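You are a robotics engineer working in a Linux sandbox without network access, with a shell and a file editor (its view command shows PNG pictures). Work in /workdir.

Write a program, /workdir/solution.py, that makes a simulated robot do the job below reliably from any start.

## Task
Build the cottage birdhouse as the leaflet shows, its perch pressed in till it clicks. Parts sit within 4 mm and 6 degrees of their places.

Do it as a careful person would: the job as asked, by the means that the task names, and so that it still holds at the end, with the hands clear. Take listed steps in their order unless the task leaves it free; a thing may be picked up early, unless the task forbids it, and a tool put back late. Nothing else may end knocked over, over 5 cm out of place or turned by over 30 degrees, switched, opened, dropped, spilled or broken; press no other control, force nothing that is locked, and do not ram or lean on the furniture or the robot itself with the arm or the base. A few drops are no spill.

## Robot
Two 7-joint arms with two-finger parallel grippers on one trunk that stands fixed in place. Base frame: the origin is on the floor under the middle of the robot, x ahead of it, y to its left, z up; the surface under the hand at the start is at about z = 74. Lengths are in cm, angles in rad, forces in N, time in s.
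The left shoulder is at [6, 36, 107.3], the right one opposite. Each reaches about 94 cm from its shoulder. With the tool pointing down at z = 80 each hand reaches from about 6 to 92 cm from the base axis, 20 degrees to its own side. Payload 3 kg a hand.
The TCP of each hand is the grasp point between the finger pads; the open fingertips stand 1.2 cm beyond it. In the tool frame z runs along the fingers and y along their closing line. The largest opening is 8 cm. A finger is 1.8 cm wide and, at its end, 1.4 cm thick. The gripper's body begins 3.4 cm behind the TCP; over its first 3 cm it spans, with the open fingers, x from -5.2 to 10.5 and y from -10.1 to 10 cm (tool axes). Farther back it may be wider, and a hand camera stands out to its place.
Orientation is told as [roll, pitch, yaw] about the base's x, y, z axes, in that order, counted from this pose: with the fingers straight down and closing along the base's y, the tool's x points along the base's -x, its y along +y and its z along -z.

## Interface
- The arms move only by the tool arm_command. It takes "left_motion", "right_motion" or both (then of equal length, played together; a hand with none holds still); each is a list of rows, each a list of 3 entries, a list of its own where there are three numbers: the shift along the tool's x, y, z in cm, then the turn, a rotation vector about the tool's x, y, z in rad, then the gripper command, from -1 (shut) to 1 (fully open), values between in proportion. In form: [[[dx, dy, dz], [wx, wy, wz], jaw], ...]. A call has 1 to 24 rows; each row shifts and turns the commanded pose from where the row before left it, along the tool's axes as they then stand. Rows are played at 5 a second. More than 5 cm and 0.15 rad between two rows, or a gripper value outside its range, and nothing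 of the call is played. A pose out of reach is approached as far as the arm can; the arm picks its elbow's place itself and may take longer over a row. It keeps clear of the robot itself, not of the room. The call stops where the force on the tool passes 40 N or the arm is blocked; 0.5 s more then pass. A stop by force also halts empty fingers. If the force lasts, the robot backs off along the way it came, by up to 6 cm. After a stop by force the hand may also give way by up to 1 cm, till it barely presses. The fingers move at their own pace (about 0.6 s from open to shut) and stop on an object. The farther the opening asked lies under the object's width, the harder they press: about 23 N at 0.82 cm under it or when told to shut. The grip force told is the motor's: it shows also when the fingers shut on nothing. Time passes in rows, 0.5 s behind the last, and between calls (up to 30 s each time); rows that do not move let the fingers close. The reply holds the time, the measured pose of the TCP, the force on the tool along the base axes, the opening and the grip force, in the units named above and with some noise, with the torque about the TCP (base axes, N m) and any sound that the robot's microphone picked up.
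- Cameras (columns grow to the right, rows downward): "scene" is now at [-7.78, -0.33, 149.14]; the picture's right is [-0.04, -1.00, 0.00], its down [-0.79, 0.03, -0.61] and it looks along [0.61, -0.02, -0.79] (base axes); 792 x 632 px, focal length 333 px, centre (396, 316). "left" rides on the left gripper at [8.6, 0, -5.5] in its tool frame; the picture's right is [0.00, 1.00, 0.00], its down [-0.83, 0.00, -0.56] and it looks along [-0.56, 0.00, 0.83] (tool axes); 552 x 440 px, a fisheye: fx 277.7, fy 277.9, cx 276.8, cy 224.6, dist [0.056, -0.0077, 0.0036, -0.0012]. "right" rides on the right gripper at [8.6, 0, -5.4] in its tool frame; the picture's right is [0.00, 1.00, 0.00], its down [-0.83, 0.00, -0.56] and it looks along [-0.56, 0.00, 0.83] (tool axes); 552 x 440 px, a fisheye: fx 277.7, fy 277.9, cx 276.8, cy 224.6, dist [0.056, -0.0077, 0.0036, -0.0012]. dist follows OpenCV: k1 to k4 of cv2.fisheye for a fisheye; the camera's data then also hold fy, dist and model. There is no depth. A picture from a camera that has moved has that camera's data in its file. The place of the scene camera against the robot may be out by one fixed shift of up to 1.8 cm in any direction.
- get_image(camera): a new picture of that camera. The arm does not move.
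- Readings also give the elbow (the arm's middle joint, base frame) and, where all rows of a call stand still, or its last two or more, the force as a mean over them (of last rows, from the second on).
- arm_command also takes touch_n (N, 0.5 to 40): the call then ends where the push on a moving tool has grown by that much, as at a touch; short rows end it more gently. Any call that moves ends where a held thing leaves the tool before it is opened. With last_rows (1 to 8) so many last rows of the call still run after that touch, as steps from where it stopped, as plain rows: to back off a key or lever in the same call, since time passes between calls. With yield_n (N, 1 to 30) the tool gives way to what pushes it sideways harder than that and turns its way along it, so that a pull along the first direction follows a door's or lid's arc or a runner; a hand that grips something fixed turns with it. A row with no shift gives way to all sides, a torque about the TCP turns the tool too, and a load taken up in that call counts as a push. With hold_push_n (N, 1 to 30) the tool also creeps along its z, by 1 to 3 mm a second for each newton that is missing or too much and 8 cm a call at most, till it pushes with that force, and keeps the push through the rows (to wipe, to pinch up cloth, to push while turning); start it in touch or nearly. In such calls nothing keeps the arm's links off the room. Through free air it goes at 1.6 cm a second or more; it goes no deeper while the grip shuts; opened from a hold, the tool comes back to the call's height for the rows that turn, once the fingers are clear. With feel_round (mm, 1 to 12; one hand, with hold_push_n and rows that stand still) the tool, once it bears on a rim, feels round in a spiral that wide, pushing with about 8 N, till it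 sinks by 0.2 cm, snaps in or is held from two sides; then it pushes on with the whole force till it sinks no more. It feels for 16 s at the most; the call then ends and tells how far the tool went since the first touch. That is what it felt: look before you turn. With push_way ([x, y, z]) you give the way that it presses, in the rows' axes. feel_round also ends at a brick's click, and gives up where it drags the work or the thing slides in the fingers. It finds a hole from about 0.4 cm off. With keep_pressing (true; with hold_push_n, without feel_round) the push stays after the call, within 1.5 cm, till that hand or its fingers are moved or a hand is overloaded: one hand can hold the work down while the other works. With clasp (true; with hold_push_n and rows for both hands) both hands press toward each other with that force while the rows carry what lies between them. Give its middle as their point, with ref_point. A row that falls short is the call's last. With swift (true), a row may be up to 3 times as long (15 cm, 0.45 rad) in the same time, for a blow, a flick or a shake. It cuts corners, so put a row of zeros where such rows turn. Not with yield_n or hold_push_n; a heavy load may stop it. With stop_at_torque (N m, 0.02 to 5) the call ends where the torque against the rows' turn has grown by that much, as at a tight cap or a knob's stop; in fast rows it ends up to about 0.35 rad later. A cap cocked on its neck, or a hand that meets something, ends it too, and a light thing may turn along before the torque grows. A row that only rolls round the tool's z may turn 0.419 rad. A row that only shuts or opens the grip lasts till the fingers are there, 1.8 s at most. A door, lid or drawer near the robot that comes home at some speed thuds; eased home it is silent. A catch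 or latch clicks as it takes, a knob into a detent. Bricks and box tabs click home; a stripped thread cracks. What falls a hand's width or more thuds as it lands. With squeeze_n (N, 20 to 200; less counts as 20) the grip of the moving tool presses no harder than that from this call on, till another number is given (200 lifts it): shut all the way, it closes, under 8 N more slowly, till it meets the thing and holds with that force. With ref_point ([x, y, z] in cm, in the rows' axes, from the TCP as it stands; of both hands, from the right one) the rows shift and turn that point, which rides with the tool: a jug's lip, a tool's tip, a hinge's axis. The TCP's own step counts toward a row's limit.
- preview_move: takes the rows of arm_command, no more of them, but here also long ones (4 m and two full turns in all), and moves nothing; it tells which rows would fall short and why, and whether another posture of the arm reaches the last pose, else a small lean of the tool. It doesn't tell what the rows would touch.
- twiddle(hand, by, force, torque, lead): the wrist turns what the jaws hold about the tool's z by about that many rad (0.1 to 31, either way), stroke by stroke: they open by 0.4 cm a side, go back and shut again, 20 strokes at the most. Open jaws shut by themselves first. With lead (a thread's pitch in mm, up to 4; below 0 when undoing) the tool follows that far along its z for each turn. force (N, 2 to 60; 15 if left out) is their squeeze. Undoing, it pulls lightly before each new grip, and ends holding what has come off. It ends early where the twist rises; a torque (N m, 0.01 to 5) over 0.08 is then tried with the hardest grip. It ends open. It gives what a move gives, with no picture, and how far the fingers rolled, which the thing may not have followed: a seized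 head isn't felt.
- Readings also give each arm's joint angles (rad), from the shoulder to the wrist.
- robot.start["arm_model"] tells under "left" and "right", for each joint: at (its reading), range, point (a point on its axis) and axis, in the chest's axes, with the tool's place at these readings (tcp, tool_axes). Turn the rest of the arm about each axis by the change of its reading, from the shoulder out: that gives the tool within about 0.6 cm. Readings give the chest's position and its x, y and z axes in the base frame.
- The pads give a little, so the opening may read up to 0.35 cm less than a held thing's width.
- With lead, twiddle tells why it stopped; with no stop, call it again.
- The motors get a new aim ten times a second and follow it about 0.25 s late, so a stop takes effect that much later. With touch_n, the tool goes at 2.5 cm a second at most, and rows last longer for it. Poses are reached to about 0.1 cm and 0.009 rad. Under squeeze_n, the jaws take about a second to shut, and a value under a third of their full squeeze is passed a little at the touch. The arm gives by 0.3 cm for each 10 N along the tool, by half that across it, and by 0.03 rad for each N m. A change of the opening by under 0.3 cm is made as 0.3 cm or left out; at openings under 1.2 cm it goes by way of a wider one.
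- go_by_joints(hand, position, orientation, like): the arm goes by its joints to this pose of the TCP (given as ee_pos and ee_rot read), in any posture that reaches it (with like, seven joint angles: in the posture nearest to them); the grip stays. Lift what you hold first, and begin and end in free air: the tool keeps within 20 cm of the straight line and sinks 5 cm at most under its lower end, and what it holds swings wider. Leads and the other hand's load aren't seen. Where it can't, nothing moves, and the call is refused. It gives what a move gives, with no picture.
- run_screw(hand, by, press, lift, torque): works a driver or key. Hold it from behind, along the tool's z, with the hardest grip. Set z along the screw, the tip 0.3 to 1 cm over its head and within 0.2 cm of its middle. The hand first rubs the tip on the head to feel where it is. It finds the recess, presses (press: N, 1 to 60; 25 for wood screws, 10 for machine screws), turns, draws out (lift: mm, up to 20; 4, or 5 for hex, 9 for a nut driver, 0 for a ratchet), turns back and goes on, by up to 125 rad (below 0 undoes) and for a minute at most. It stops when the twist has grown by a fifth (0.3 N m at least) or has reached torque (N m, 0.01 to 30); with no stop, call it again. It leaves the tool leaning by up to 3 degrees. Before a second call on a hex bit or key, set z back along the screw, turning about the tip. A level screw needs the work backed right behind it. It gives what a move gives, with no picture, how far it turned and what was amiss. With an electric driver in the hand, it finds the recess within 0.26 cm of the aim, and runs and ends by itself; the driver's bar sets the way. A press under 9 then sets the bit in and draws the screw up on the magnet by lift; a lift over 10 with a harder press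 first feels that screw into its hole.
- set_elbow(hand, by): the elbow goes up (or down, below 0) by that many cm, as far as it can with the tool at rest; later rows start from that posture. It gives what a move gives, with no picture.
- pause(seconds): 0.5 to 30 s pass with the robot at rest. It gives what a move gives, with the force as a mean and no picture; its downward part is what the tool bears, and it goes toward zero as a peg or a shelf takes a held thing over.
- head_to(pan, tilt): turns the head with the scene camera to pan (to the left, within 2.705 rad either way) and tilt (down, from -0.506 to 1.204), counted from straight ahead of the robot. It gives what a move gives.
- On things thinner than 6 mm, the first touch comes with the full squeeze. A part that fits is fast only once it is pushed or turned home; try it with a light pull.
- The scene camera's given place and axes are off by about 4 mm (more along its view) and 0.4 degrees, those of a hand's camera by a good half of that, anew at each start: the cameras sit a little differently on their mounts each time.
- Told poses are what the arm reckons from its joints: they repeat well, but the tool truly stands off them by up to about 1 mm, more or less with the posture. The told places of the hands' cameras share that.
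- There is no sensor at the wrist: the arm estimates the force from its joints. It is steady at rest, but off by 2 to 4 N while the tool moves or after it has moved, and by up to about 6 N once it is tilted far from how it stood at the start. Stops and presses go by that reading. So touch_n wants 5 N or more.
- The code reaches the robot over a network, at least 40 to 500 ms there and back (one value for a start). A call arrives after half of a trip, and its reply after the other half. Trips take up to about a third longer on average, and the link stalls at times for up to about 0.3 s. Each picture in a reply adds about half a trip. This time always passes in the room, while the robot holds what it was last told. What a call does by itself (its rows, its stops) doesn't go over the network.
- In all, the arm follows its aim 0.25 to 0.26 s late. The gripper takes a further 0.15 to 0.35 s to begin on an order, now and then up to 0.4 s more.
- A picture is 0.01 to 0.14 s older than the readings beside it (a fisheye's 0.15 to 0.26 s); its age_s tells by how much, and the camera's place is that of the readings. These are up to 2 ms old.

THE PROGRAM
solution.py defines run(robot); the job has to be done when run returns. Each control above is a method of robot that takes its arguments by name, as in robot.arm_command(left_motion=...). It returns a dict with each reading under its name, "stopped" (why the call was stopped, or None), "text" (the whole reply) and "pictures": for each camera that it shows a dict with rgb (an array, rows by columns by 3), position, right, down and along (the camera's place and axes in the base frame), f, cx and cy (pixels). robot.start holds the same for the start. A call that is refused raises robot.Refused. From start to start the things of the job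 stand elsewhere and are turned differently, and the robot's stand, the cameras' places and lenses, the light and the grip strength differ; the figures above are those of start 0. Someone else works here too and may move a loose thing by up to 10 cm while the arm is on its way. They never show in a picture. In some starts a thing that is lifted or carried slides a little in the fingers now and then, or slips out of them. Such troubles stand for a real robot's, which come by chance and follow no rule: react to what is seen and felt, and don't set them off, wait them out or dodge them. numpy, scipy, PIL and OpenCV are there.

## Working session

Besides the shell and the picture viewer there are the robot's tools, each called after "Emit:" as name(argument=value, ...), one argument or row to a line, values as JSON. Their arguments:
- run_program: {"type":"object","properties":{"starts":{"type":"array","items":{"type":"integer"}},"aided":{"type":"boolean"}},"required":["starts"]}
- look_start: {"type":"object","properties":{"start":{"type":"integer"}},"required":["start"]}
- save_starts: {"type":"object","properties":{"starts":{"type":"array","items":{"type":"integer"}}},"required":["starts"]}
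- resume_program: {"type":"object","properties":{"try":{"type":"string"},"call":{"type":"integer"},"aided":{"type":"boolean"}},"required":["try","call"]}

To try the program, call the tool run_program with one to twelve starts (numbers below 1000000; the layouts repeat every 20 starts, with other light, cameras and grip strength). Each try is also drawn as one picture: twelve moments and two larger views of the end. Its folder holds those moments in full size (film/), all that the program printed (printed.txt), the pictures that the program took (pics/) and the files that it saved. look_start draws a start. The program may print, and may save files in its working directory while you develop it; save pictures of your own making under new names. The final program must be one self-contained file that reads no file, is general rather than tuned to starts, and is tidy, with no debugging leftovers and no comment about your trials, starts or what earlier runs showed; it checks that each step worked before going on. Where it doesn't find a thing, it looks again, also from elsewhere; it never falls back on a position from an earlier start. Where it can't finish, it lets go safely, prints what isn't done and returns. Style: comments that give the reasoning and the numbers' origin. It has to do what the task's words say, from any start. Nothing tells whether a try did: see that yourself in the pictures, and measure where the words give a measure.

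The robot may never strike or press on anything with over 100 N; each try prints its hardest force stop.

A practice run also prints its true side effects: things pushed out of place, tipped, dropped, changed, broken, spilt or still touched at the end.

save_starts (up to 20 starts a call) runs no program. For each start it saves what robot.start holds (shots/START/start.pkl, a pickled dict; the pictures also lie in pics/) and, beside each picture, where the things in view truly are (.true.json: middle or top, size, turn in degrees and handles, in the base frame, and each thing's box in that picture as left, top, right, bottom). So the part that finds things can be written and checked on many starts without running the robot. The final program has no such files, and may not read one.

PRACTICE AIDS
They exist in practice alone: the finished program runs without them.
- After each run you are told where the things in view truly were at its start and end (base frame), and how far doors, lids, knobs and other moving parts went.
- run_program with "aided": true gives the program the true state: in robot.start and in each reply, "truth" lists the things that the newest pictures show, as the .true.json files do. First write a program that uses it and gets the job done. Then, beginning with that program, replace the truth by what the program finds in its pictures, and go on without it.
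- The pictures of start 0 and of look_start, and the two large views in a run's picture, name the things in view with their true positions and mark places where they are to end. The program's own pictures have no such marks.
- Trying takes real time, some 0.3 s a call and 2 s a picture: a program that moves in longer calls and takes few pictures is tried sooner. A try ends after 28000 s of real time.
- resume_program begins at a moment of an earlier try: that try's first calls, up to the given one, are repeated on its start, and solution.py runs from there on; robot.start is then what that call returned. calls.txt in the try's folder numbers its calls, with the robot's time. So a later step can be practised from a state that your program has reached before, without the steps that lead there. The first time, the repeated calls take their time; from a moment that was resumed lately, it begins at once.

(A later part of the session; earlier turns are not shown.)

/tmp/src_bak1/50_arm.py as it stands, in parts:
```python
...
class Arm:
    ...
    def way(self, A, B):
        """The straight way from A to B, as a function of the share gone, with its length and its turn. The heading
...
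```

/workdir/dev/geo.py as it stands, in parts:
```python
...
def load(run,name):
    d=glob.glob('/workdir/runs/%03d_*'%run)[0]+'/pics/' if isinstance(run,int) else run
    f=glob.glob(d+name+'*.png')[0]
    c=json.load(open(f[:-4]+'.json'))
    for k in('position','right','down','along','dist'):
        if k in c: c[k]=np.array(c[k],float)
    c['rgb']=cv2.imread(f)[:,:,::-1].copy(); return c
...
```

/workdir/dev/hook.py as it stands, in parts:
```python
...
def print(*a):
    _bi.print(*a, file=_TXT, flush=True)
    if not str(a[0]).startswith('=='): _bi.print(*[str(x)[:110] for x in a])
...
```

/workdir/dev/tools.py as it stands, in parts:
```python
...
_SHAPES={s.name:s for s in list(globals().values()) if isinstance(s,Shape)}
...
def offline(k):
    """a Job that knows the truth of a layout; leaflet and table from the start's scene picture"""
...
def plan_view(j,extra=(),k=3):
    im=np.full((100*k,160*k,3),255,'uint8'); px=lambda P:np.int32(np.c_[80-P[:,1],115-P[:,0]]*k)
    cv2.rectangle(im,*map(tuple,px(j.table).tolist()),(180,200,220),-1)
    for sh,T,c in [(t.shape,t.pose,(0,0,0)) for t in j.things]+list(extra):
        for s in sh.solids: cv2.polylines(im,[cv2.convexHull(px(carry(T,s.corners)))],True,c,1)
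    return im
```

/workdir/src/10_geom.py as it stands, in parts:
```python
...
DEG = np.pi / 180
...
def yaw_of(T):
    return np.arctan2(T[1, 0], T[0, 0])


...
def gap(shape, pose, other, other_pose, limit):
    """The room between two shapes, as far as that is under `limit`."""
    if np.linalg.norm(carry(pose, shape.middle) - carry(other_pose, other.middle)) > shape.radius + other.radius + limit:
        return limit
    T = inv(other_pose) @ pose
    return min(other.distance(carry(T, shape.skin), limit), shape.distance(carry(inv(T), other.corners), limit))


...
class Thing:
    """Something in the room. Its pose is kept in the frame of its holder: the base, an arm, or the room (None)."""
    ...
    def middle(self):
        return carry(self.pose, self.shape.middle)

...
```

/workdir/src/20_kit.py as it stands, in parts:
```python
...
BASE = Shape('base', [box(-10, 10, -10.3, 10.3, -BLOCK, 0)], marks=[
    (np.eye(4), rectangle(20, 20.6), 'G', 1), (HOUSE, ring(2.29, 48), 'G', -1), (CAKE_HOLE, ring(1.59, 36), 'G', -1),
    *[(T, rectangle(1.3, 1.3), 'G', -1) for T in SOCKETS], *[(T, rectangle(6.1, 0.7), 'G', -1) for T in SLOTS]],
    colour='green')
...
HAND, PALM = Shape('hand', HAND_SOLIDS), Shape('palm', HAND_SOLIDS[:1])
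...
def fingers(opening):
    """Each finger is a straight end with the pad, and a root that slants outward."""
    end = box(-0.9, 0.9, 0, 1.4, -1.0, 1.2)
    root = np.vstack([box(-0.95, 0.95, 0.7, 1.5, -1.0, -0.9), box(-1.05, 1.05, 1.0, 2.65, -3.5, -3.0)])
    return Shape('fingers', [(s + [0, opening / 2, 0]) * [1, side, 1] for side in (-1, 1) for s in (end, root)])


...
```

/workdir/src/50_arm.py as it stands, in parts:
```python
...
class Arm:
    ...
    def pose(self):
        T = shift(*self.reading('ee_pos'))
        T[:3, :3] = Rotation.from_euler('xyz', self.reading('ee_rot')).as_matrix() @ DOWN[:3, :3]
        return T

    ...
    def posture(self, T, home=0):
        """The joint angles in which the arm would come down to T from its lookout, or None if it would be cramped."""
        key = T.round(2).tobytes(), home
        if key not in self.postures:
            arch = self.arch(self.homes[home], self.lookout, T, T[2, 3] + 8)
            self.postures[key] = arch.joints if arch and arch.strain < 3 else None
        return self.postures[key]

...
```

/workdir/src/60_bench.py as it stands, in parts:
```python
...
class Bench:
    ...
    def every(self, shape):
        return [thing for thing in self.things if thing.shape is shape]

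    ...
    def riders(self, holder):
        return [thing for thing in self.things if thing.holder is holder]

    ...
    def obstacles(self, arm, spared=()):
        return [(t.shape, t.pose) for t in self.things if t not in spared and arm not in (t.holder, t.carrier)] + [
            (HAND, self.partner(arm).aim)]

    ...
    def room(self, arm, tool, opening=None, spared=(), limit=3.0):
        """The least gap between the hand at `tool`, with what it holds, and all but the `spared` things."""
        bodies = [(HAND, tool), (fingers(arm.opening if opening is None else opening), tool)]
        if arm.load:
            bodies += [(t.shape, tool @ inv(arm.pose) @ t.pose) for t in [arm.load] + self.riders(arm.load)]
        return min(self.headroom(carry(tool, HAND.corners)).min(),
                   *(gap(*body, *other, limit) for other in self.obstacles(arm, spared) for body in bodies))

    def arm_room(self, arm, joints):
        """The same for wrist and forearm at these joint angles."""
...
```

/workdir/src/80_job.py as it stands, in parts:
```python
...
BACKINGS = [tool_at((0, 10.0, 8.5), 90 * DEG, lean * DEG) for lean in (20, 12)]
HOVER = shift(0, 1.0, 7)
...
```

```bash
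cd /workdir; cat src/70_hands.py; cat dev/hook.py; cat dev/tools.py; cat /tmp/x1.py
```

```text
# ------------------------------------------------------------------------------------------------- handling things

# Where a part does not go in at the measured place, it is tried there once more and then round it, on a grid about as
# fine as the joint's play. The first number counts along the camera's line of sight, where the measurement is least sure.
NUDGES = 0.09 * np.array([(0, 0)] + sorted(itertools.product(range(-3, 4), range(-2, 3)),
                                           key=lambda n: np.hypot(n[0], 1.3 * n[1]))[:23])
# A way to bring a thing somewhere: its cost, the posture to set out in, the grasp, and the tool's two poses.
Plan = collections.namedtuple('Plan', 'cost home grasp pick place')


def from_above(shape, pose, grasp):
    """The tool poses for a grasp of a shape at `pose`, as far as they lean by less than 70 degrees and clear the table.
    The fingertips may all but touch it."""
    bodies = (fingers(grasp.opening), 0.04), (HAND, 0.25)
    return [tool for tool in (pose @ T @ grasp.tool for T in shape.turns) if tool[2, 2] < -0.34 and
            all(carry(tool, body.corners)[:, 2].min() > TABLE + least for body, least in bodies)]


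def between_pads(way, tool):
    """The direction nearest to `way` in which the hand can go without its pads brushing what stands between them."""
    return unit(way - tool[:3, 1] * (way @ tool[:3, 1]))


class Hands(Bench):
    """Picking things up, laying them down and putting them into their seats."""

    def __init__(self, robot):
        super().__init__(robot)
        self.failures = []                   # tool poses that did not work out; others are tried before them

    def options(self, arm, thing, pose, grasp, way=Z):
        """Yields (cost, tool pose) for each clear way to have the hand on a thing at `pose`, coming from `way`."""
        blocks = [other for other in self.things if other is not thing and (other is self.base or other.shape.stock)]
        jaws = fingers(grasp.opening)
        for tool in sorted(from_above(thing.shape, pose, grasp), key=lambda T: abs(heading(T))):
            # The fingertips may all but touch the base and the racks, too; all else is given some room.
            if any(gap(body, tool, block.shape, block.pose, least) < least
                   for block in blocks for body, least in ((jaws, 0.04), (HAND, 0.3))):
                continue
            room = min(self.room(arm, shift(*(k * between_pads(way, tool))) @ tool, grasp.opening, [thing, *blocks], 1.5)
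                       for k in (0, 2.5, 7))
            costs = []
            for home in range(len(arm.homes)) if room > 0.25 else ():
                q = arm.posture(tool, home)
                if q is not None and self.arm_room(arm, q) > 1:
                    costs.append(np.sum((q - arm.homes[home]) ** 2) / 4 + (home > 0) + arm.chain.strain(q))
                    if arm.chain.strain(q) < 1:
                        break
            if costs:
                failures = sum(np.less(apart(tool, T), (2.0, 0.3)).all() for T in self.failures)
                yield min(costs) + 3 * (1.5 - room + failures), tool

    def plan(self, arm, thing, targets, grasps, way=Z):
        """The best way to bring a thing to one of the targets, or None."""
        pairs, plans = [], []
        for grasp in grasps:
            picks = list(itertools.islice(self.options(arm, thing, thing.pose, grasp), 5))
            places = [option for target in targets if picks
                      for option in itertools.islice(self.options(arm, thing, target, grasp, way), 5)]
            pairs += [(grasp.cost + a + b, grasp, pick, place) for a, pick in picks for b, place in places]
        for cost, grasp, pick, place in sorted(pairs, key=lambda pair: pair[0])[:12]:
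            for home in range(len(arm.homes)):
                q = arm.posture(pick, home)
                if q is None or any(plan.cost <= cost + 0.3 * home for plan in plans):
                    continue
                arch = arm.arch(q, pick, place, max(pick[2, 3], place[2, 3]) + 8)
                if self.arm_room(arm, q) > 1 and self.way(arm, arm.homes[home], arm.lookout, raised(pick, 7),
                                                          grasp.opening):
                    # Without a direct way to the place, it can go by its lookout.
                    strain = arch.strain if arch and self.arm_room(arm, arch.joints) > 1 else 6
                    plans.append(Plan(cost + 0.3 * home + max(strain, arm.chain.strain(q)), home, grasp, pick, place))
        return min(plans, key=lambda plan: plan.cost, default=None)

    def seize(self, arm, thing, targets, grasps, way=Z):
        """Takes hold of a thing. Its `goal` is then that one of the targets, or of their equals, which the grip suits."""
        if not arm.calibrated:
            self.calibrate(arm)
        for _ in range(5):
            plan = self.plan(arm, thing, targets, grasps, way)
            if plan is None:
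                raise OutOfReach(f'there is no way to take the {thing.name}')
            _, home, grasp, pick, place = plan
            dbg('plan', thing.name, arm.side, round(plan.cost, 1), home, pick[:3, 3], round(heading(pick) / DEG), round(heading(place) / DEG))  #dbg
            self.park(arm, home)
            grip, expected = inv(thing.pose) @ pick, thing.pose
            self.failures.append(pick)
            self.travel(arm, shift(*(7 * between_pads(Z, pick))) @ pick, grasp.opening)
            # Only a thing that was seen just now, from straight above, and found where it should be, is reached for.
            if self.relocate(arm, thing) and np.less(apart(thing.pose, expected), (1.0, 0.15)).all():
                break
            self.failures.pop()
        else:
            raise Trouble(f'the {thing.name} does not stay put')
        # A part that leans in its rack is gripped as if it stood straight; the pads then straighten it.
        straight = thing.holder.pose @ thing.seat if thing.holder else levelled(thing.shape, thing.pose)
        pick = upright(thing.pose, straight) @ grip
        arm.settle(shift(*(5 * between_pads(Z, pick))) @ pick)
        # The fingertips may meet the table a little early; on the thing itself they would stop higher.
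        if arm.glide(pick, 0.6, touch_n=8):
            grip = grip @ inv(pick) @ arm.pose
        if apart(arm.pose, pick)[0] > 0.6:
            raise Lost(thing.holder or thing) if thing.holder is not self.base else Trouble('the fingers met something')
        arm.grip(0)
        dbg('width', thing.name, arm.reading('grip_width'), arm.reading('force'), arm.reading('grip_force'))  #dbg
        if not -0.45 < arm.opening - grasp.width < 0.25:
            arm.grip(grasp.opening)
            raise Trouble(f'the jaws missed the {thing.name}')
        self.failures.pop()
        thing.origin = thing.pose
        thing.local = thing.seat = inv(grip)
        thing.holder, thing.goal, arm.load, arm.width = arm, place @ inv(grip), thing, arm.opening

    def fetch(self, arm, thing, targets, grasps, way=Z):
        self.seize(arm, thing, targets, grasps, way)
        arm.go(raised(arm.aim, 1.0 if thing is self.base else 2.5), 0.6)   # the racks' slots are up to 1.6 deep

    def release(self, arm, way=Z, length=6.0):
        """Opens by 5 mm a side, which disturbs no neighbour, and draws back. What it held is left on the base."""
        if arm.load:
            arm.load.put(arm.load.pose, self.base)
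            arm.load = None
        arm.grip(arm.width + 1.0)
        arm.go(shift(*(length * way)) @ arm.aim, 1.5)

    def move(self, thing, targets):
        """Lays a thing down elsewhere on the table, with the nearer arm that can."""
        grasps = thing.shape.handles or thing.shape.grasps
        self.park_both()
        for arm in sorted(self.arms, key=lambda arm: -arm.sign * (thing.middle[1] - 10)):
            if self.plan(arm, thing, targets, grasps):
                self.fetch(arm, thing, targets, grasps)
                self.lay_down(arm, thing.goal)
                self.relocate(arm, thing)
                return
        raise OutOfReach(f'there is no way to move the {thing.name}')

    def lay_down(self, arm, pose):
        """Lowers the held thing to a pose on the table till it is felt to touch, and lets go of it there."""
        thing = arm.load
        self.travel(arm, raised(pose, 1.5) @ inv(thing.local))
        arm.feel(-Z, 1.6, 0.2, 7)
        arm.load = None
        thing.put(pose)
        self.release(arm)

    def follow_slide(self, view, thing):
        """Notes if a held part has slid or turned in the fingers. Its edges run close together, so that a fit catches
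        on the wrong ones; it is therefore begun at every 3 mm of the way down, as far as the pads would still hold it."""
        def best(starts, spread, reaches=(6, 4, 2, 2)):
            fits = [self.measure([view], {thing: spread}, reaches)[thing] for thing.local in starts]
            return max(fits, key=lambda fit: fit[0])

        down, pads = unit(-view.tool[2, :3] * (1, 0, 1)), fingers(round(view.arm.opening - 0.6, 1))
        starts = [shift(*slide) @ thing.seat for slide in [0.3 * X, -0.3 * X, *np.outer(np.arange(-0.6, 3.1, 0.3), down)]]
        starts = [thing.seat] + [T for T in starts if gap(pads, np.eye(4), thing.shape, T, 1) < 0]
        kept, slid = best(starts[:1], HELD), best(starts, SLID)
        # One picture tells depth poorly, so by chance alone a freer fit finds more of the edges. That is taken off.
        if thing.shape is FINCH:             # held at two round ends, it readily pitches by up to 8 degrees
            chance = 0.08
            turned = best([turn(thing.seat[:3, 1], angle) @ T for angle in (0, 0.1, -0.1) for T in starts],
                          PITCHED, (9, 5, 3, 2))
        else:
            chance = 0.19
            turned = best([turn(Y, angle) @ slid[1] for angle in (0, 0.12, -0.12, 0.24, -0.24)], TURNED, (14, 9, 5, 3, 2))
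        gains = [kept[0], slid[0] - chance, turned[0] - 1.7 * chance]
        _DBG['slide'] = gains, slid[1] @ inv(thing.seat), turned[1] @ inv(thing.seat)  #dbg
        np.argmax(gains) and dbg('slid', np.round(gains, 2), (slid[1] @ inv(thing.seat))[:3, 3].round(2), rotvec(turned[1] @ inv(thing.seat)).round(2))  #dbg
        thing.local = thing.seat = [thing.seat, slid[1], turned[1]][np.argmax(gains)]

    def sight(self, arm, also):
        """Measures the held part and the base, and `also` some parts on that, in one picture, so that the camera's own
        errors cancel."""
        view, thing = arm.look(), arm.load
        self.follow_slide(view, thing)
        self.base.local = levelled(BASE, self.base.local)
        for other in also:
            other.local = other.seat
        fits = self.measure([view], {self.base: LYING, **dict.fromkeys(also, KNOWN)}, (14, 9, 5, 3, 2))
        self.base.local = levelled(BASE, fits[self.base][1])
        fits = self.measure([view], {thing: HELD, self.base: LYING, **dict.fromkeys(also, SEATED)}, (4, 3, 2, 2))
        if max(fits[other][0] for other in (self.base, *also)) < 0.4:
            raise Lost(self.base)
        if fits[thing][0] < 0.25:
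            raise Trouble(f'the {thing.name} does not sit in the fingers as it should')
        for other, (support, local) in fits.items():
            if support > 0.3 or other is self.base:
                other.local = local
        return view

    def line_up(self, arm, seat, tip, height, way, also):
        """Brings the held part's `tip` to `height` over where it enters. `seat` gives the part's aim in the room."""
        thing = arm.load
        for attempt in range(5):
            view = self.sight(arm, also)
            want, have = shift(*(height * way)) @ seat(), view.tool @ thing.local
            error = carry(want, tip) - carry(have, tip)
            askew = rotvec(want @ inv(have))
            dbg('line_up', error.round(3), askew.round(3))  #dbg
            across = np.linalg.norm(np.cross(error, way))
            if np.linalg.norm(askew) > 0.012 and attempt < 2:
                arm.settle(want @ inv(thing.local))
                continue
            if across > 0.025 or abs(error @ way) > 0.1:
                arm.glide(shift(*error) @ arm.aim, 0.8)
            if across < 0.15:
                return
        raise Trouble(f'the {thing.name} will not line up')

    def insert(self, arm, seat, depth, hosts):
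        """Puts the held part down into its seat, which is `depth` deep. `hosts` are the parts that take it, if not the
        base: the two posts for a wall, the roof for the finch."""
        thing = arm.load
        tip = (0, 0, thing.shape.corners[:, 2].min())

        def aim():
            if len(hosts) != 2:
                return hosts[0].pose @ inv(hosts[0].seat) @ seat if hosts else self.base.pose @ seat
            a, b = (carry(post.pose, (0, 0, POST_TOP)) for post in hosts)
            yaw = yaw_of(self.base.pose @ seat)
            return flat(*(a + b)[:2] / 2, self.base.pose[2, 3], yaw + wrap(np.arctan2(*(b - a)[1::-1]) - yaw, np.pi))

        self.travel(arm, raised(self.base.pose @ seat, depth + 3.2) @ inv(thing.local))   # it may have slid by 3 cm
        self.sight(arm, hosts)
        arm.settle(raised(aim(), depth + 0.4) @ inv(thing.local))
        # Each push is long enough to meet the seat's floor, even if the part is 4 mm higher than it seems.
        first = min(depth, 1.6) + 0.4
        # The camera sees the finch nearly from the level of its peg, which makes its distance twice as unsure.
        ahead = unit((carry(arm.aim @ CAMERA, (0, 0, 0)) - thing.middle) * (1, 1, 0))
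        for nudge in NUDGES @ [ahead * (-2 if thing.shape is FINCH else 1), np.cross(Z, ahead)]:
            self.line_up(arm, lambda: shift(*nudge) @ aim(), tip, depth + 0.4, Z, hosts)
            top = arm.aim[2, 3]
            left = arm.feel(-Z, first + 0.4, 0.12, 7) - 0.4
            if left < 0.55 and depth > first:                      # a wall has found its grooves, and goes on faster
                left = arm.feel(-Z, depth + 0.4 - first + left - 0.7, 0.4, 8)
                left = arm.feel(-Z, 0.7 + left + 0.4, 0.12, 7) - 0.4
            dbg('left', round(left, 2), arm.reading('force'))  #dbg
            if left < 0.55:
                break
            arm.go(raised(arm.aim, top - arm.aim[2, 3]), 0.5)
        else:
            raise Trouble(f'the {thing.name} does not go in')
        self.release(arm)
        dbg('rel', (inv(seat) @ thing.local)[:3, 3])  #dbg

    def check_seat(self, arm, thing, seat):
        """Looks, also from farther up, whether a part that has left the hand sits in its seat."""
        thing.local = thing.seat = seat
        for height in (0, 5):
            arm.go(raised(arm.aim, height), 2.0, slack=1.5)
            if thing in self.locate(arm.look(), thing):
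                return
        raise Lost(thing, 'is not seen in its seat')


# ---- development hook: records every view, saves the state after each step, resumes
import pickle as _pk, base64 as _b64, traceback as _tb, time as _time
_LOG = []; _CALLS = []
import builtins as _bi
_TXT = open('log.txt', 'w')
def dbg(*a): _bi.print('   .', *a, file=_TXT, flush=True)
def print(*a):
    _bi.print(*a, file=_TXT, flush=True)
    if not str(a[0]).startswith('=='): _bi.print(*[str(x)[:110] for x in a])
_SHAPES = {s.name: s for s in globals().values() if isinstance(s, Shape)}
_JOB = []
def _state(job):
    ix = lambda h: None if h is None else h.side if isinstance(h, Arm) else job.things.index(h)
    extra = {k: v for k, v in job.__dict__.items() if k not in ('robot', 'things', 'left', 'right', 'arms', 'base') and not callable(v)}
    return dict(things=[(t.name, t.local.copy(), ix(t.holder)) for t in job.things], extra=extra, seats=[t.seat for t in job.things],
                arms=[dict(aim=a.aim.copy(), jaw=a.jaw, calibrated=a.calibrated, width=a.width, mount=a.mount, load=ix(a.load)) for a in job.arms])
def _restore(job, st):
    job.things = [Thing(_SHAPES[n], T) for n, T, _ in st['things']]
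    ob = lambda h: None if h is None else getattr(job, h) if isinstance(h, str) else job.things[h]
    for t, (_, _, h) in zip(job.things, st['things']): t.holder = ob(h)
    for t, T in zip(job.things, st.get('seats', ())): t.seat = T
    for a, d in zip(job.arms, st['arms']): a.__dict__.update(d, load=ob(d['load']))
    job.__dict__.update(st['extra']); job.base = (job.every(BASE) or [None])[0]
class _Robot:
    def __init__(s, r): s.r, s.n, s.start, s.last = r, 0, r.start, r.start
    def __getattr__(s, k):
        if k == 'Refused': return s.r.Refused
        def f(**a):
            s.n += 1; s.last = getattr(s.r, k)(**a)
            if k == 'get_image': s.image = s.last
            else: _CALLS.append((s.n, k, a, {q: x for q, x in s.last.items() if q not in ('pictures', 'truth') and (q != 'text' or k != 'arm_command' or len(x) < 3000)}))
            t = s.last.get('text', '')
            if s.last.get('stopped') or 'sound' in t.lower() or 'heard' in t.lower():
                dbg('call', s.n, k, 'stopped:', s.last.get('stopped'), '|', [l[:150] for l in t.split('\n') if ('sound' in l.lower() or 'heard' in l.lower()) and 'truth' not in l])
            return s.last
        return f
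_look0 = Arm.look
def _look(self):
    v = _look0(self); r = self.robot.image
    v.n = len(_LOG); v.truth = r.get('truth')
    _LOG.append(dict(side=self.side, pic={k: x for k, x in r['pictures'][self.side].items() if k != 'rgb'}, opening=self.opening, mount=self.mount,
                     aim=self.aim, pose=self.pose, call=self.robot.n, truth=v.truth, state=_state(_JOB[0]) if _JOB else None))
    return v
Arm.look = _look
def _save(): _pk.dump(_LOG, open('views.pkl', 'wb')); _pk.dump(_CALLS, open('calls.pkl', 'wb'))
np.set_printoptions(precision=3, suppress=True, linewidth=160)
_FROM, _TO, _STATE, _CALL0 = None, None, None, 0
def _dev_run(robot):
    robot = _Robot(robot)
    robot.n = _CALL0
    job = Job(robot); _JOB.append(job); states = {}
    if _STATE: _restore(job, _pk.loads(_b64.b64decode(_STATE)))
    steps = job.steps(); names = [n for n, _ in steps]
    ix = lambda k: [i for i, n in enumerate(names) if k in n][0]; lo = ix(_FROM) if _FROM else 0; hi = ix(_TO) + 1 if _TO else len(names)
    def wrap_step(name, action):
        def f():
            print('==', name, 'call', robot.n, 'clock', job.left.reply['clock'], job.right.reply['clock'], 'cpu', round(_time.process_time()))
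            if name not in states and robot.n:
                job.left.reply = job.right.reply = robot.pause(seconds=0.5)
                states[name] = dict(call=robot.n, state=_state(job)); _pk.dump(states, open('states.pkl', 'wb'))
            action()
        return name, f
    try:
        steps = [wrap_step(*s) for s in steps[lo:hi]]
        if hi < len(names): steps.append(wrap_step(names[hi], lambda: None))
        if hasattr(job, 'work'): job.work(steps)
        else:
            for _, f in steps: f()
    except Exception:
        _bi.print(_tb.format_exc()[-900:])
    finally: _save()
def run(robot): _dev_run(robot)
import sys,glob,pickle,json,os,time
sys.path.insert(0,'/workdir/dev')
from geo import load,rect
from sheet import sheet
for _f in sorted(glob.glob('/workdir/src/*.py')): exec(compile(open(_f).read(),_f,'exec'))
np.set_printoptions(precision=3,suppress=True,linewidth=160)
def draw(sightings,poses=None,k=3,pad=25,gain=1.2,rot=True):
    s0=sightings[0]; uv=np.vstack([s.uv for s in sightings])
    h,w=s0.view.rgb.shape[:2]
    if len(uv)==0: uv=np.array([[0,0],[w,h]])
    x0,y0=np.maximum(uv.min(0)-pad,0).astype(int); x1,y1=np.minimum(uv.max(0)+pad,[w,h]).astype(int)
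    if k>20: k=k/max(x1-x0,y1-y0)
    im=np.clip(s0.view.rgb[y0:y1,x0:x1,::-1]*gain,0,255).astype('uint8'); im=cv2.resize(im,None,fx=k,fy=k,interpolation=cv2.INTER_CUBIC)
    for i,s in enumerate(sightings):
        p=s.uv if poses is None else s.view.pixels(carry(poses[i],s.points))
        if not hasattr(s,'seen'): continue
        m=((p-s.seen)*s.normal).sum(1)
        for q,f,e in zip(p,s.found,m):
            c=(0,255,0) if f and abs(e)<.5 else (0,200,255) if f and abs(e)<1 else (0,0,255)
            cv2.circle(im,tuple(np.round(((q-[x0,y0]+.5)*k-.5)*16).astype(int)),16,c,-1,cv2.LINE_AA,4)
    return cv2.rotate(im,cv2.ROTATE_180) if rot and s0.view.dist is not None else im
def rundir(run,start=None): return glob.glob('/workdir/runs/%03d_start%s'%(run,'*' if start is None else start))[0]
_LOADED=[]
class LazyView(View):
    def __init__(s,pic,f):
        View.__init__(s,dict(pic,rgb=np.ones((2,2,3)))); s.file=f; del s.rgb,s.light
    def __getattr__(s,k):
        if k not in ('rgb','light'): raise AttributeError(k)
        s.rgb=cv2.imread(s.file)[:,:,::-1].astype(np.float32); s.light=(s.rgb/s.rgb.mean())**2.2; _LOADED.append(s)
        if len(_LOADED)>45:
            o=_LOADED.pop(0); del o.rgb,o.light; o.channels={}; o.search=None
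        return s.__dict__[k]
def views(run,start=None,mounts=None,only=None):
    d=rundir(run,start); L=pickle.load(open(d+'/views.pkl','rb'))
    fs=[f for f in glob.glob(d+'/pics/*.png') if 'scene' not in f and not os.path.basename(f).startswith('000')]
    fs.sort(key=lambda f:int(os.path.basename(f).split('_')[0])); fs=fs[len(fs)-len(L):] if len(fs)>len(L) else fs
    out=[]
    for i,(l,f) in enumerate(zip(L,fs)):
        if only is not None and not only(i,l): out.append(None); continue
        v=LazyView(l['pic'],f); m=l['mount'] if mounts is None else mounts[l['side']]
        v.tool=v.pose@inv(CAMERA); v.tool[:3,3]=l['pose'][:3,3]; v.pose=v.tool@CAMERA@(np.eye(4) if m is None else m); v.screens=[(fingers(round(l['opening'],1)),v.tool),(PALM,v.tool)]
        v.log=l; v.file=f; v.side=l['side']; v.n=len(out); out.append(v)
    return out
def truth(start):
    t=json.load(open(f'/workdir/shots/{start%20}/pics/000_scene.true.json'))['things']; o={}
    for x in t:
        n=x['name'].split()[-1] if 'wall' not in x['name'] else x['name'].split()[0]; c=x['centre']; F=lambda z:flat(c[0],c[1],z,x['yaw']*DEG)
        T={'base':F(76.2),'plug':F(74),'cake':F(74),'post':F(76.1),'window':F(74.8),'gable':F(74.8),'entrance':F(74.8)@shift(0,.45,0),'fence':F(74.6),'roof':F(84),
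           'finch':F(74.9)@turn(X,90*DEG)@shift(.1,0,-1.4),'perch':F(74.6)@shift(0,1.5,0)}[n]
        if n=='finch' and x['tilt']<80: T=F(c[2])@turn(Y,x['tilt']*DEG)@shift(.1,0,-1.4)
        o.setdefault(n,[]).append(T)
    return o
def ortho(v,T,xr,yr,ppc=20,gain=1.3,tick=1):
    xs=np.arange(xr[0],xr[1],1/ppc); ys=np.arange(yr[1],yr[0],-1/ppc); XX,YY=np.meshgrid(xs,ys)
    uv=v.project(carry(T,np.stack([XX,YY,0*XX],-1))).astype('float32')
    im=np.clip(cv2.remap(v.rgb[:,:,::-1].copy(),uv[...,0],uv[...,1],cv2.INTER_CUBIC)*gain,0,255).astype('uint8')
    if tick:
        for x in np.arange(np.ceil(xr[0]/tick)*tick,xr[1],tick):
            u=int(round((x-xr[0])*ppc)); cv2.putText(im,'%g'%x,(u+1,10),0,.35,(0,255,255),1)
            for y in np.arange(np.ceil(yr[0]/tick)*tick,yr[1],tick): cv2.drawMarker(im,(u,int(round((yr[1]-y)*ppc))),(255,255,0),cv2.MARKER_CROSS,3)
        for y in np.arange(np.ceil(yr[0]/tick)*tick,yr[1],tick): cv2.putText(im,'%g'%y,(0,int(round((yr[1]-y)*ppc))-1),0,.35,(0,255,255),1)
    return im

_SHAPES={s.name:s for s in list(globals().values()) if isinstance(s,Shape)}
class FakeArm:
    def __init__(s,side,pose): s.side,s.pose,s.aim=side,pose,pose
def bench_at(v,cls=None):
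    """the job's state when view v was taken"""
    st=v.log['state']; b=(cls or Job).__new__(cls or Job)
    b.arms=b.left,b.right=[FakeArm(sd,v.tool if sd==v.side else d['aim']) for sd,d in zip(('left','right'),st['arms'])]
    b.things=[Thing(_SHAPES[n],T) for n,T,_ in st['things']]
    ob=lambda h: None if h is None else getattr(b,h) if isinstance(h,str) else b.things[h]
    for t,(_,_,h) in zip(b.things,st['things']): t.holder=ob(h)
    for t,T in zip(b.things,st.get('seats',())): t.seat=T
    for a,d in zip(b.arms,st['arms']): a.load=ob(d['load']); a.look=lambda:v
    b.__dict__.update(st['extra']); b.base=(b.every(BASE) or [None])[0]; v.arm=getattr(b,v.side)
    return b
def last(only=None,**k):
    S,P,_,_=_DBG['align']; i=[j for j in range(len(S)) if only is None or j in only]
    return draw([S[j] for j in i],[P[j] for j in i],**k)
def oldviews(run,mounts,w={'left':(0.006,-.005,-.036),'right':(-.189,-.135,.043)},opening=8.0):
    out=[]
    for f in sorted(glob.glob(rundir(run)+'/pics/*.png')):
        n=os.path.basename(f)[:-4]; side=n.split('_')[1]
        if side=='scene' or n.startswith('000'): continue
        v=View(load(run,n)); v.tool=shift(*-np.array(w[side]))@v.pose@inv(CAMERA); v.pose=v.tool@CAMERA@mounts[side]
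        v.screens=[(fingers(opening),v.tool),(PALM,v.tool)]; v.side=side; v.n=n; out.append(v)
    return out
def faces(shape,pose,vs,screens=(),spread=(.2,.2,.02,.002,.002,.03),reaches=(8,5,3,3),dist=32,show=True,sig=.15):
    """multi-view pose fit, then an offset for each face; returns pose, views used"""
    vs=[v for v in vs if np.linalg.norm(v.pose[:3,3]-carry(pose,shape.middle))<dist and v.shows(v.project(carry(pose,shape.middle)),40)]
    F=shift(*carry(pose,shape.middle)); mv=lambda x:F@step(x)@inv(F)@pose
    x,su=align([(v,shape,v.screens+list(screens)) for v in vs],lambda x:[inv(v.pose)@mv(x) for v in vs],spread,reaches)
    S,P,_,_=_DBG['align']; print(shape.name,[v.n for v in vs],x,su.round(2))
    keys={}; rows=[]
    for i,(s,T) in enumerate(zip(S,P)):
        if not len(s.points): continue
        m=s.misses(T); base=s.view.pixels(carry(T,s.points))
        for j,k in enumerate(s.k):
            if not s.found[j]: continue
            n1,n2,p=shape.face1[k],shape.face2[k],shape.points[k]; D=np.linalg.pinv(np.array([n1,n2])); r={}
            for n,d,second in ((n1,D[:,0],0),(n2,D[:,1],1)):
                key=(*(n.round(2)+0.),round(n@p,2))
                if shape.mark[k] and second and np.abs(n).max()<.999: key=('ring',round(shape.mark[k]))
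                elif 1e-3<abs(n[np.abs(n).argsort()[1]]) and len(shape.solids[0].normals)>12: key=('round',round(n@p,2))
                r[keys.setdefault(key,len(keys))]=(s.view.pixels(carry(T,p+.01*d))-base[j])@s.normal[j]/.01
            rows.append((r,m[j],s.weight[j],s.sign[j]))
    A=np.zeros((len(rows),len(keys)+1)); b=np.array([r[1] for r in rows]); w0=np.array([r[2] for r in rows])
    for i,r in enumerate(rows):
        for k,v in r[0].items(): A[i,k]=v
        A[i,-1]=r[3]
    d=np.zeros(A.shape[1]); pri=np.diag(np.r_[np.full(len(keys),sig**-2.),.1**-2])
    for sc in (3,2,1,.7,.7):
        w=w0/(1+((b+A@d)/sc)**2)**2; H=A.T@(w[:,None]*A)+pri; d=np.linalg.solve(H,-A.T@(w*b))
    sd=np.sqrt(np.diag(np.linalg.inv(H)))
    if show: print('  ',*[f'{tuple(float(q) if not isinstance(q,str) else q for q in k)}:{d[i]:+.2f}' for k,i in sorted(keys.items(),key=lambda t:str(t[0])) if sd[i]<.03],'bias %.2f'%d[-1])
    return mv(x),S,P
DBG=_DBG
if os.path.exists('/workdir/view/a.png'): os.remove('/workdir/view/a.png')
class OffRobot:
    def __init__(s,k): s.start=pickle.load(open(f'/workdir/shots/{k if os.path.exists(f"/workdir/shots/{k}/start.pkl") else k%20}/start.pkl','rb'))
def offline(k):
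    """a Job that knows the truth of a layout; leaflet and table from the start's scene picture"""
    r=OffRobot(k); j=Job(r); t=truth(k)
    for a in j.arms: a.aim=a.lookout; a.reaches=lambda *p:True; a.reply=dict(a.reply); a.reply[a.side+'_joint angles']=a.homes[0]
    ref={BASE:t['base'][0],ROOF:t['roof'][0],WALL_RACK:t['window'][1]@shift(0,3,-.8),POST_RACK:t['post'][1]@shift(0,2.9,-2.1),FENCE_RACK:t['fence'][0]@shift(0,2.6,-.6),CAKE:t['cake'][0],FINCH:t['finch'][0],PLUG:t['plug'][0],PERCH:t['perch'][0]}
    for sh,T in ref.items():
        th=Thing(sh,T); j.things+=[th]+[Thing(p,U,th) for p,U in sh.stock]
    j.base=j.things[0]; f=f'/workdir/dev/cache_leaf{k%20}.pkl'
    if not os.path.exists(f):
        sc=View(r.start['pictures']['scene']); j.set_head_right.__func__
        x,su=align([(sc,BASE,[])],lambda x:[inv(shift(*x)@sc.pose)@j.base.pose],[1,1,1],(10,8,5,3,2)); sc.pose=shift(*x)@sc.pose
        j.table=Search(sc).table(); pickle.dump((j.table,j.seek(LEAFLET,[sc],j.things)),open(f,'wb'))
    j.table,L=pickle.load(open(f,'rb'))
    if L is not None: j.things.append(Thing(LEAFLET,L))
    return j
def plan_view(j,extra=(),k=3):
    im=np.full((100*k,160*k,3),255,'uint8'); px=lambda P:np.int32(np.c_[80-P[:,1],115-P[:,0]]*k)
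    cv2.rectangle(im,*map(tuple,px(j.table).tolist()),(180,200,220),-1)
    for sh,T,c in [(t.shape,t.pose,(0,0,0)) for t in j.things]+list(extra):
        for s in sh.solids: cv2.polylines(im,[cv2.convexHull(px(carry(T,s.corners)))],True,c,1)
    return im

_take0 = Job.take
def _take(self, task):
    if task.shape is PERCH:
        self.park_both(); p = self.loose(PERCH)[0]; targets, way = self.targets(task); g = PERCH.grasps[0]
        _pk.dump(_state(self), open('perch%d.pkl' % self.robot.n, 'wb'))
        for arm in self.arms:
            dbg('why', arm.side, self.backing(self.partner(arm)) is not None, [round(c, 1) for c, _ in self.options(arm, p, targets[0], g, way)], [round(c, 1) for c, _ in self.options(arm, p, p.pose, g)], p.pose[2])
    return _take0(self, task)
Job.take = _take
_att0 = Job.attempt
Job.attempt = lambda self, name, action, tries=7: _att0(self, name, action, 2 if name == 'perch' else tries)
```

```bash
cd /workdir; cat /tmp/p2.py; cat > /tmp/p3.py <<'E'
exec(open('/workdir/dev/tools.py').read())
j=offline(317)
st=pickle.load(open('/workdir/runs/037_start317/perch419.pkl','rb'))
j.things=[Thing(_SHAPES[n],T) for n,T,_ in st['things']]
ob=lambda h: None if h is None else getattr(j,h) if isinstance(h,str) else j.things[h]
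for t,(_,_,h) in zip(j.things,st['things']): t.holder=ob(h)
for t,T in zip(j.things,st['seats']): t.seat=T
j.__dict__.update(st['extra']); j.base=j.every(BASE)[0]
for t in j.things: print(t.name,t.middle.round(1),round(yaw_of(t.pose)/DEG),t.holder and t.holder.name)
print(j.table)
arm=j.left
for T in BACKINGS:
    tool=j.base.pose@T; way=j.way(arm,arm.homes[0],arm.lookout,j.base.pose@HOVER@T,8); q=arm.posture(tool)
    print(tool[:3,3],way and way.strain,q, j.room(arm,tool,8,j.riders(j.base)), q is not None and j.arm_room(arm,q))
    for sh,P in j.obstacles(arm,j.riders(j.base)):
        g=min(gap(b,tool,sh,P,3) for b in (HAND,fingers(8)))
        if g<3: print('   ',sh.name,g)
cv2.imwrite('/workdir/view/a.png',plan_view(j,[(HAND,j.base.pose@BACKINGS[0],(0,0,255))],5))
E
python3 /tmp/p3.py; cat src/50_arm.py
```

```text
exec(open('/tmp/p1.py').read().split("if __name__=='__main__':\n  for")[0])
def detail(j,p):
    task=STEPS[10]; targets,way=j.targets(task); g=PERCH.grasps[0]; tool=targets[0]@g.tool
    for arm in j.arms:
        blocks=[o for o in j.things if o is not p and (o is j.base or o.shape.stock)]
        gs=[(b.name[-6:],round(gap(HAND,tool,b.shape,b.pose,3),1)) for b in blocks if gap(HAND,tool,b.shape,b.pose,3)<3]
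        room=[round(j.room(arm,shift(*(k*between_pads(way,tool)))@tool,g.opening,[p,*blocks],1.5),2) for k in (0,2.5,7)]
        hs=[]
        for h in range(5):
            a=arm.arch(arm.homes[h],arm.lookout,tool,tool[2,3]+8)
            if a is None: hs.append(None); continue
            q=a.joints; balls=arm.chain.balls(q); rad=Chain.BALLS[:,2]
            near=min([((cdist(carry(T,sh.skin),balls)-rad).min().round(1),sh.name[-8:]) for sh,T in j.obstacles(arm)])
            hs.append((round(a.strain,1),round(j.arm_room(arm,q),1),near,round(np.hypot(*(balls-j.partner(arm).chain.shoulder).T[:2]).min()-22,1),round((j.headroom(balls)-rad).min(),1)))
        print(' ',arm.side,gs,room); [print('     ',h) for h in hs]
if __name__=='__main__':
  for a in ((317,53,-13.1,48,-54,90),(323,59,-9,36,-15,0),(323,55,-7,36,-15,0)):
    j,p=setup(*a); print(a); detail(j,p)
base [ 53.  -13.1  75.1] -90 None
roof [ 68.5 -49.7  79. ] 57 None
rack of the walls [49.5  6.2 75.2] -78 None
window wall [ 55.5 -18.6  81.7] -180 base
window wall [55.5 -7.6 81.7] 180 base
entrance wall [ 50.1 -13.1  84.3] -90 base
gable wall [ 60.5 -13.1  84.3] -89 base
rack of the posts [55.9 23.8 75.1] 80 None
corner post [ 60.5 -18.6  80.9] -1 base
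corner post [60.5 -7.6 80.9] 1 base
corner post [ 50.5 -18.5  80.9] -1 base
corner post [50.5 -7.6 80.9] 0 base
rack of the fences [ 44.  -42.   75.1] -88 None
picket fence [ 41.3 -38.8  77.4] -88 rack of the fences
picket fence [ 46.5 -38.6  77.4] -88 rack of the fences
leaflet [ 89.7 -20.4  87.5] -92 None
seed cake [ 45.2 -13.1  76.3] 120 base
finch [ 34.2 -33.3  74.9] 75 None
nest plug [ 55.5 -13.2  76.3] -60 base
perch [ 41.9 -66.   74.6] 135 None
[[ 32. -73.]
 [104.  53.]]
[ 63.029 -13.089  84.69 ] None None 3.0 False
[ 63.029 -13.089  84.69 ] None [ 0.559  1.079  0.225  0.945 -0.065  1.294  0.705] 3.0 3.0

# ----------------------------------------------------------------------------------------------------------- arms

CAMERA = shift(8.565, 0, -5.445) @ turn(Y, -34.23 * DEG) @ turn(Z, 90 * DEG)   # a hand's camera, in the tool's frame


def heading(T):
    """The yaw of a tool pose in the sense of tool_at, read from its closing line."""
    return np.arctan2(-T[0, 1], T[1, 1])


class Chain:
    """An arm's joints. For each small step the robot changes them as little as it can, so its posture can be foreseen."""

    # Balls that cover wrist and forearm: how far out along the sixth axis, how far back along the fifth, and radius.
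    BALLS = np.array([(0, 0, 5.8), (8, 0, 5.5), (7.5, 9, 4.5), (5, 17, 5), (0, 22, 6.5), (0, 30, 6.5), (0, 38, 7)])

    def __init__(self, model, chest, sign):
        self.at, self.range, self.sign = np.array(model['at']), np.array(model['range']), sign
        points, axes = carry(chest, model['point']), unit(np.array(model['axis'])) @ chest[:3, :3].T
        self.shoulder = points[0]
        self.lines = np.stack([np.column_stack([points, np.ones(7)]), np.column_stack([axes, np.zeros(7)])], axis=-1)
        self.twists = np.zeros((7, 4, 4))
        self.twists[:, :3, :3], self.twists[:, :3, 3] = np.cross(np.eye(3), axes[:, None]), np.cross(points, axes)
        self.tool = chest @ frame(model['tcp'], model['tool_axes'])

    def forward(self, q):
        """The tool's pose, a point on each joint's axis, and that axis."""
        angle = (q - self.at)[:, None, None]
        turns = np.eye(4) + np.sin(angle) * self.twists + (1 - np.cos(angle)) * self.twists @ self.twists
        frames = np.array(list(itertools.accumulate(turns, np.matmul)))
        lines = frames @ self.lines
        return frames[-1] @ self.tool, lines[:, :3, 0], lines[:, :3, 1]

    def balls(self, q):
        _, points, axes = self.forward(q)
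        return points[4] + self.sign * self.BALLS[:, :2] @ [-axes[5], axes[4]]   # one arm mirrors the other

    def slack(self, q):
        """How far the joints are from their stops. With the elbow under 0.65 rad the arm is within 3 mm of stretched."""
        return min((q - self.range[:, 0]).min(), (self.range[:, 1] - q).min(), q[3] - 0.65)

    def strain(self, q):
        """A price for being near a stop or having the wrist stretched straight, where the arm follows less well."""
        return 12 * max(0.3 - self.slack(q), 0.4 - abs(q[5]), 0)

    def follow(self, q, poses):
        """The joint angles at each of the poses, which lie close together, or None if the arm can't go through them."""
        track = []
        for T in poses:
            for _ in range(10):              # Newton's steps; near a singular posture it takes several short ones
                U, points, axes = self.forward(q)
                J = np.hstack([np.cross(axes, U[:3, 3] - points) / 100, axes])
                R = T[:3, :3] @ U[:3, :3].T
                error = np.concatenate([(T - U)[:3, 3] / 100, (R - R.T)[[2, 0, 1], [1, 2, 0]] / 2])
                change = J @ np.linalg.solve(J.T @ J + 1e-6 * np.eye(6), error)
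                size = np.abs(change).max()
                q = q + change / max(size / 0.2, 1)
                if size < 0.05:
                    break
            if size >= 0.05 or self.slack(q) < -0.15:
                return None
            track.append(q)
        return track


def blend(A, B, share, winding=0):
    """The pose at that share of the way from A to B. The heading changes for itself, so that a level thing stays
    level; it goes the short way round, or with `winding` the long one."""
    a, b = heading(A), heading(B)
    swing = wrap(b - a)
    first = turn(Z, -a) @ A
    T = turn(Z, a + share * (swing - winding * np.copysign(2 * np.pi, swing))) @ first
    T = T @ turn(rotvec(inv(first) @ turn(Z, -b) @ B), share)
    T[:3, 3] = A[:3, 3] + share * (B[:3, 3] - A[:3, 3])
    return T


def extent(A, B):
    """The length of the way from A to B, and how far it turns at the most."""
    a, b = heading(A), heading(B)
    return apart(A, B)[0], abs(wrap(b - a)) + apart(turn(Z, -a) @ A, turn(Z, -b) @ B)[1]


def stations(path):
    """Poses along a path, after its first one, 5 cm and 0.25 rad apart at the most."""
    counts = [1 + int(max(np.divide(extent(A, B), (5.0, 0.25)))) for A, B in zip(path, path[1:])]
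    return [blend(A, B, k / n) for A, B, n in zip(path, path[1:], counts) for k in range(1, n + 1)]


# A way from one pose to another: its corners, (pose, joint angles) all along the part where it crosses over things, the
# joint angles at its end, and the strain on the joints.
Arch = collections.namedtuple('Arch', 'path crossing joints strain')


class Arm:
    """One arm with its hand. `aim` mirrors the commanded pose, from which the robot counts each row."""

    def __init__(self, robot, side):
        self.robot, self.side, self.reply = robot, side, robot.start
        self.sign = 1 if side == 'left' else -1
        self.aim, self.jaw = self.pose, 1.0
        self.mount = np.eye(4)               # correction of the camera's told place, found on the base
        self.load, self.width = None, 0.0    # the thing that it holds, and the opening that this leaves
        self.calibrated, self.settled = False, True
        self.clicks = 0                      # how often a click was heard while it moved or waited
        chest = frame(robot.start['chest position'], robot.start['chest axes'])
        self.chain, self.postures = Chain(robot.start['arm_model'][side], chest, self.sign), {}
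        # It waits off to its side, where its camera overlooks half the table and the scene camera sees past it.
        self.lookout = tool_at((47, 46 * self.sign, 110), -15 * DEG * self.sign, 22 * DEG)
        # The postures in which it may set out from there: the elbow straight up, or swung in or out by 30 to 50 degrees.
        seeds = [np.array([1.3 * side, -swing, -1.2 * side, 2.1, -0.6 * side * swing, 1.6, 0.6 * side * swing])
                 for side, swing in ((0, 0), (-1, 0.45), (1, 0.5), (-1, 0.75), (1, 0.8))]
        self.homes = [self.chain.follow(q, stations([self.chain.forward(q)[0], self.lookout]))[-1] for q in seeds]

    def note(self, reply):
        self.reply = reply
        self.clicks += any(line.startswith('heard') and ('snap' in line or 'click' in line)
                           for line in reply['text'].split('\n'))

    def reading(self, name):
        return np.array(self.reply[f'{self.side}_{name}'], float)

    @property
    def pose(self):
        T = shift(*self.reading('ee_pos'))
        T[:3, :3] = Rotation.from_euler('xyz', self.reading('ee_rot')).as_matrix() @ DOWN[:3, :3]
        return T

    @property
    def opening(self):
        return round(float(self.reading('grip_width')), 1)

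    @property
    def joints(self):
        return self.reading('joint angles')

    def lifted(self, T, height):
        """T, raised to `height` as far as the arm reaches. By its model, the wrist's middle lies 20.7 behind the TCP
        and 8.8 aside, and gets 72 from the shoulder."""
        for rise in np.arange(height - T[2, 3], 0, -1.0):
            wrist = carry(raised(T, rise), (0, 0, -20.7)) - self.chain.shoulder
            if np.linalg.norm(wrist - 8.8 * unit(wrist - T[:3, 2] * (wrist @ T[:3, 2]))) < 71:
                return raised(T, rise)
        return T

    def arch(self, q, start, goal, height):
        """The way up from `start`, across at `height` and down to `goal`, or None. It turns the short way round,
        unless the last joint gets near its stop and the long way is better."""
        A, B, best = self.lifted(start, height), self.lifted(goal, height), None
        for winding in (0, 1):
            if winding and (best and best.strain < 1.2 or abs(wrap(heading(B) - heading(A))) < 60 * DEG):
                break
            M = self.lifted(blend(A, B, 0.5, winding), height)
            path = [A, B] if max(apart(M, blend(A, B, 0.5))) < 0.5 else [A, M, B]
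            up, across, down = stations([start, A]), stations(path), stations([B, goal])
            track = self.chain.follow(q, up + across + down)
            if track:
                strain = max(12 * (0.3 - min(map(self.chain.slack, track[len(up):]))), self.chain.strain(track[-1]))
                if best is None or strain < best.strain - 0.6:
                    best = Arch(path, list(zip(across, track[len(up):])), track[-1], strain)
        return best

    def posture(self, T, home=0):
        """The joint angles in which the arm would come down to T from its lookout, or None if it would be cramped."""
        key = T.round(2).tobytes(), home
        if key not in self.postures:
            arch = self.arch(self.homes[home], self.lookout, T, T[2, 3] + 8)
            self.postures[key] = arch.joints if arch and arch.strain < 3 else None
        return self.postures[key]

    def rows(self, poses):
        """One row for each pose, and the commanded pose after them."""
        rows, aim = [], self.aim
        for T in poses:
            d = inv(aim) @ T
            d = np.r_[d[:3, 3].round(2), rotvec(d).round(4)]       # the robot takes shifts in steps of 0.01 cm
            rows.append([d[:3].tolist(), d[3:].tolist(), self.jaw])
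            aim = aim @ step(d)
        return {f'{self.side}_motion': rows}, aim

    def go_home(self, home):
        """Goes by its joints to the lookout, and into one of its postures there."""
        angles = Rotation.from_matrix(self.lookout[:3, :3] @ DOWN[:3, :3]).as_euler('xyz')
        self.reply = self.robot.go_by_joints(hand=self.side, position=self.lookout[:3, 3].tolist(),
                                             orientation=angles.tolist(), like=self.homes[home].tolist())
        self.aim, self.settled = self.pose if self.reply['stopped'] else self.lookout, False

    def play(self, poses, **options):
        """Sends one row for each pose. Returns why the call was stopped, or None."""
        rows, aim = self.rows(poses)
        self.note(self.robot.arm_command(**rows, **options))
        self.aim, self.settled = self.pose if self.reply['stopped'] else aim, False
        if self.load and ('left the tool' in (self.reply['stopped'] or '') or self.opening < self.width - 0.45):
            thing, self.load = self.load, None
            thing.put(thing.pose)
            raise Lost(thing, 'has slipped out of the fingers')
        return self.reply['stopped']

    def glide(self, T, speed, **options):
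        """Goes straight to T at `speed` cm a row at most, easing in and out. Returns why it was stopped, or None."""
        start, (distance, angle) = self.aim, extent(self.aim, T)
        rows = max(distance / speed, angle / (0.032 * max(speed, 1)))
        calls = max(1, int(np.ceil(rows / 19)))
        n = int(np.ceil(rows / calls))
        pace = np.array([0.3, 0.7] + [1.0] * (n - 2) + [0.6, 0.3, 0.1] if n >= 2 else [0.5, 0.5])
        for call in range(calls):
            stopped = self.play([blend(start, T, s) for s in (call + np.cumsum(pace) / pace.sum()) / calls], **options)
            if stopped:
                return stopped
        return None

    def go(self, T, speed=4.0, slack=0.5, **options):
        """A move that has to arrive within `slack`."""
        for _ in range(2):
            stopped = self.glide(T, speed, **options) if max(apart(self.aim, T)) > 0.005 else None
            distance, angle = apart(self.pose, T)
            if distance > 0.5 or angle > 0.05:
                self.aim = self.pose
            if stopped or distance < slack and angle < slack / 10:
                break
        if stopped or distance > slack or angle > slack / 10:
            raise Trouble(f'the {self.side} hand fell {distance:.1f} cm and {angle:.2f} rad short: {stopped}')

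    def settle(self, T):
        """A fine move. The arm leaves out turns under 0.009 rad, so the last row is made a larger one."""
        self.go(T @ turn(Z, 0.035), 1.0, touch_n=10)
        self.play([T, T])

    def feel(self, way, length, speed, force):
        """Moves along `way` till it has gone `length` or meets `force`. Returns how much is left of that length."""
        goal = self.pose[:3, 3] + length * way
        self.glide(shift(*(length * way)) @ self.aim, speed, touch_n=force)
        return (goal - self.pose[:3, 3]) @ way

    def feel_round(self, way, force):
        """Lets the robot push along `way` and feel for a hole in a spiral, 4 mm wide."""
        self.play([self.aim] * 3, hold_push_n=force, feel_round=4, push_way=(way @ self.aim[:3, :3]).round(3).tolist())
        self.aim = self.pose

    def set_jaws(self, opening):
        """Sets the opening, in cm, for the rows to come; 0 shuts the jaws with their full force."""
        self.jaw = float(np.clip(opening / 4 - 1, -1, 1))

    def grip(self, opening):
        self.set_jaws(opening)
        self.play([self.aim] * 4)            # the jaws take up to 0.75 s to begin and 0.6 s to travel

    def look(self):
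        if not self.settled:                 # the picture is up to 0.26 s old, so the arm has to have rested that long
            self.note(self.robot.pause(seconds=0.5))
            self.settled = True
        view = View(self.robot.get_image(camera=self.side)['pictures'][self.side])
        # The camera's axes are told more finely than the tool's, but its place may be 2 mm off the arm's reckoning.
        view.arm, view.tool = self, view.pose @ inv(CAMERA)
        view.tool[:3, 3] = self.pose[:3, 3]
        view.pose = view.tool @ CAMERA @ self.mount
        view.screens = [(fingers(self.opening), view.tool), (PALM, view.tool)]
        return view

    def eye_on(self, point, distance, yaw, lean):
        """The tool pose from which the camera has `point` in the middle of its picture."""
        T = tool_at((0, 0, 0), yaw, lean)
        return shift(*(point - carry(T @ CAMERA, (0, 0, distance)))) @ T
```

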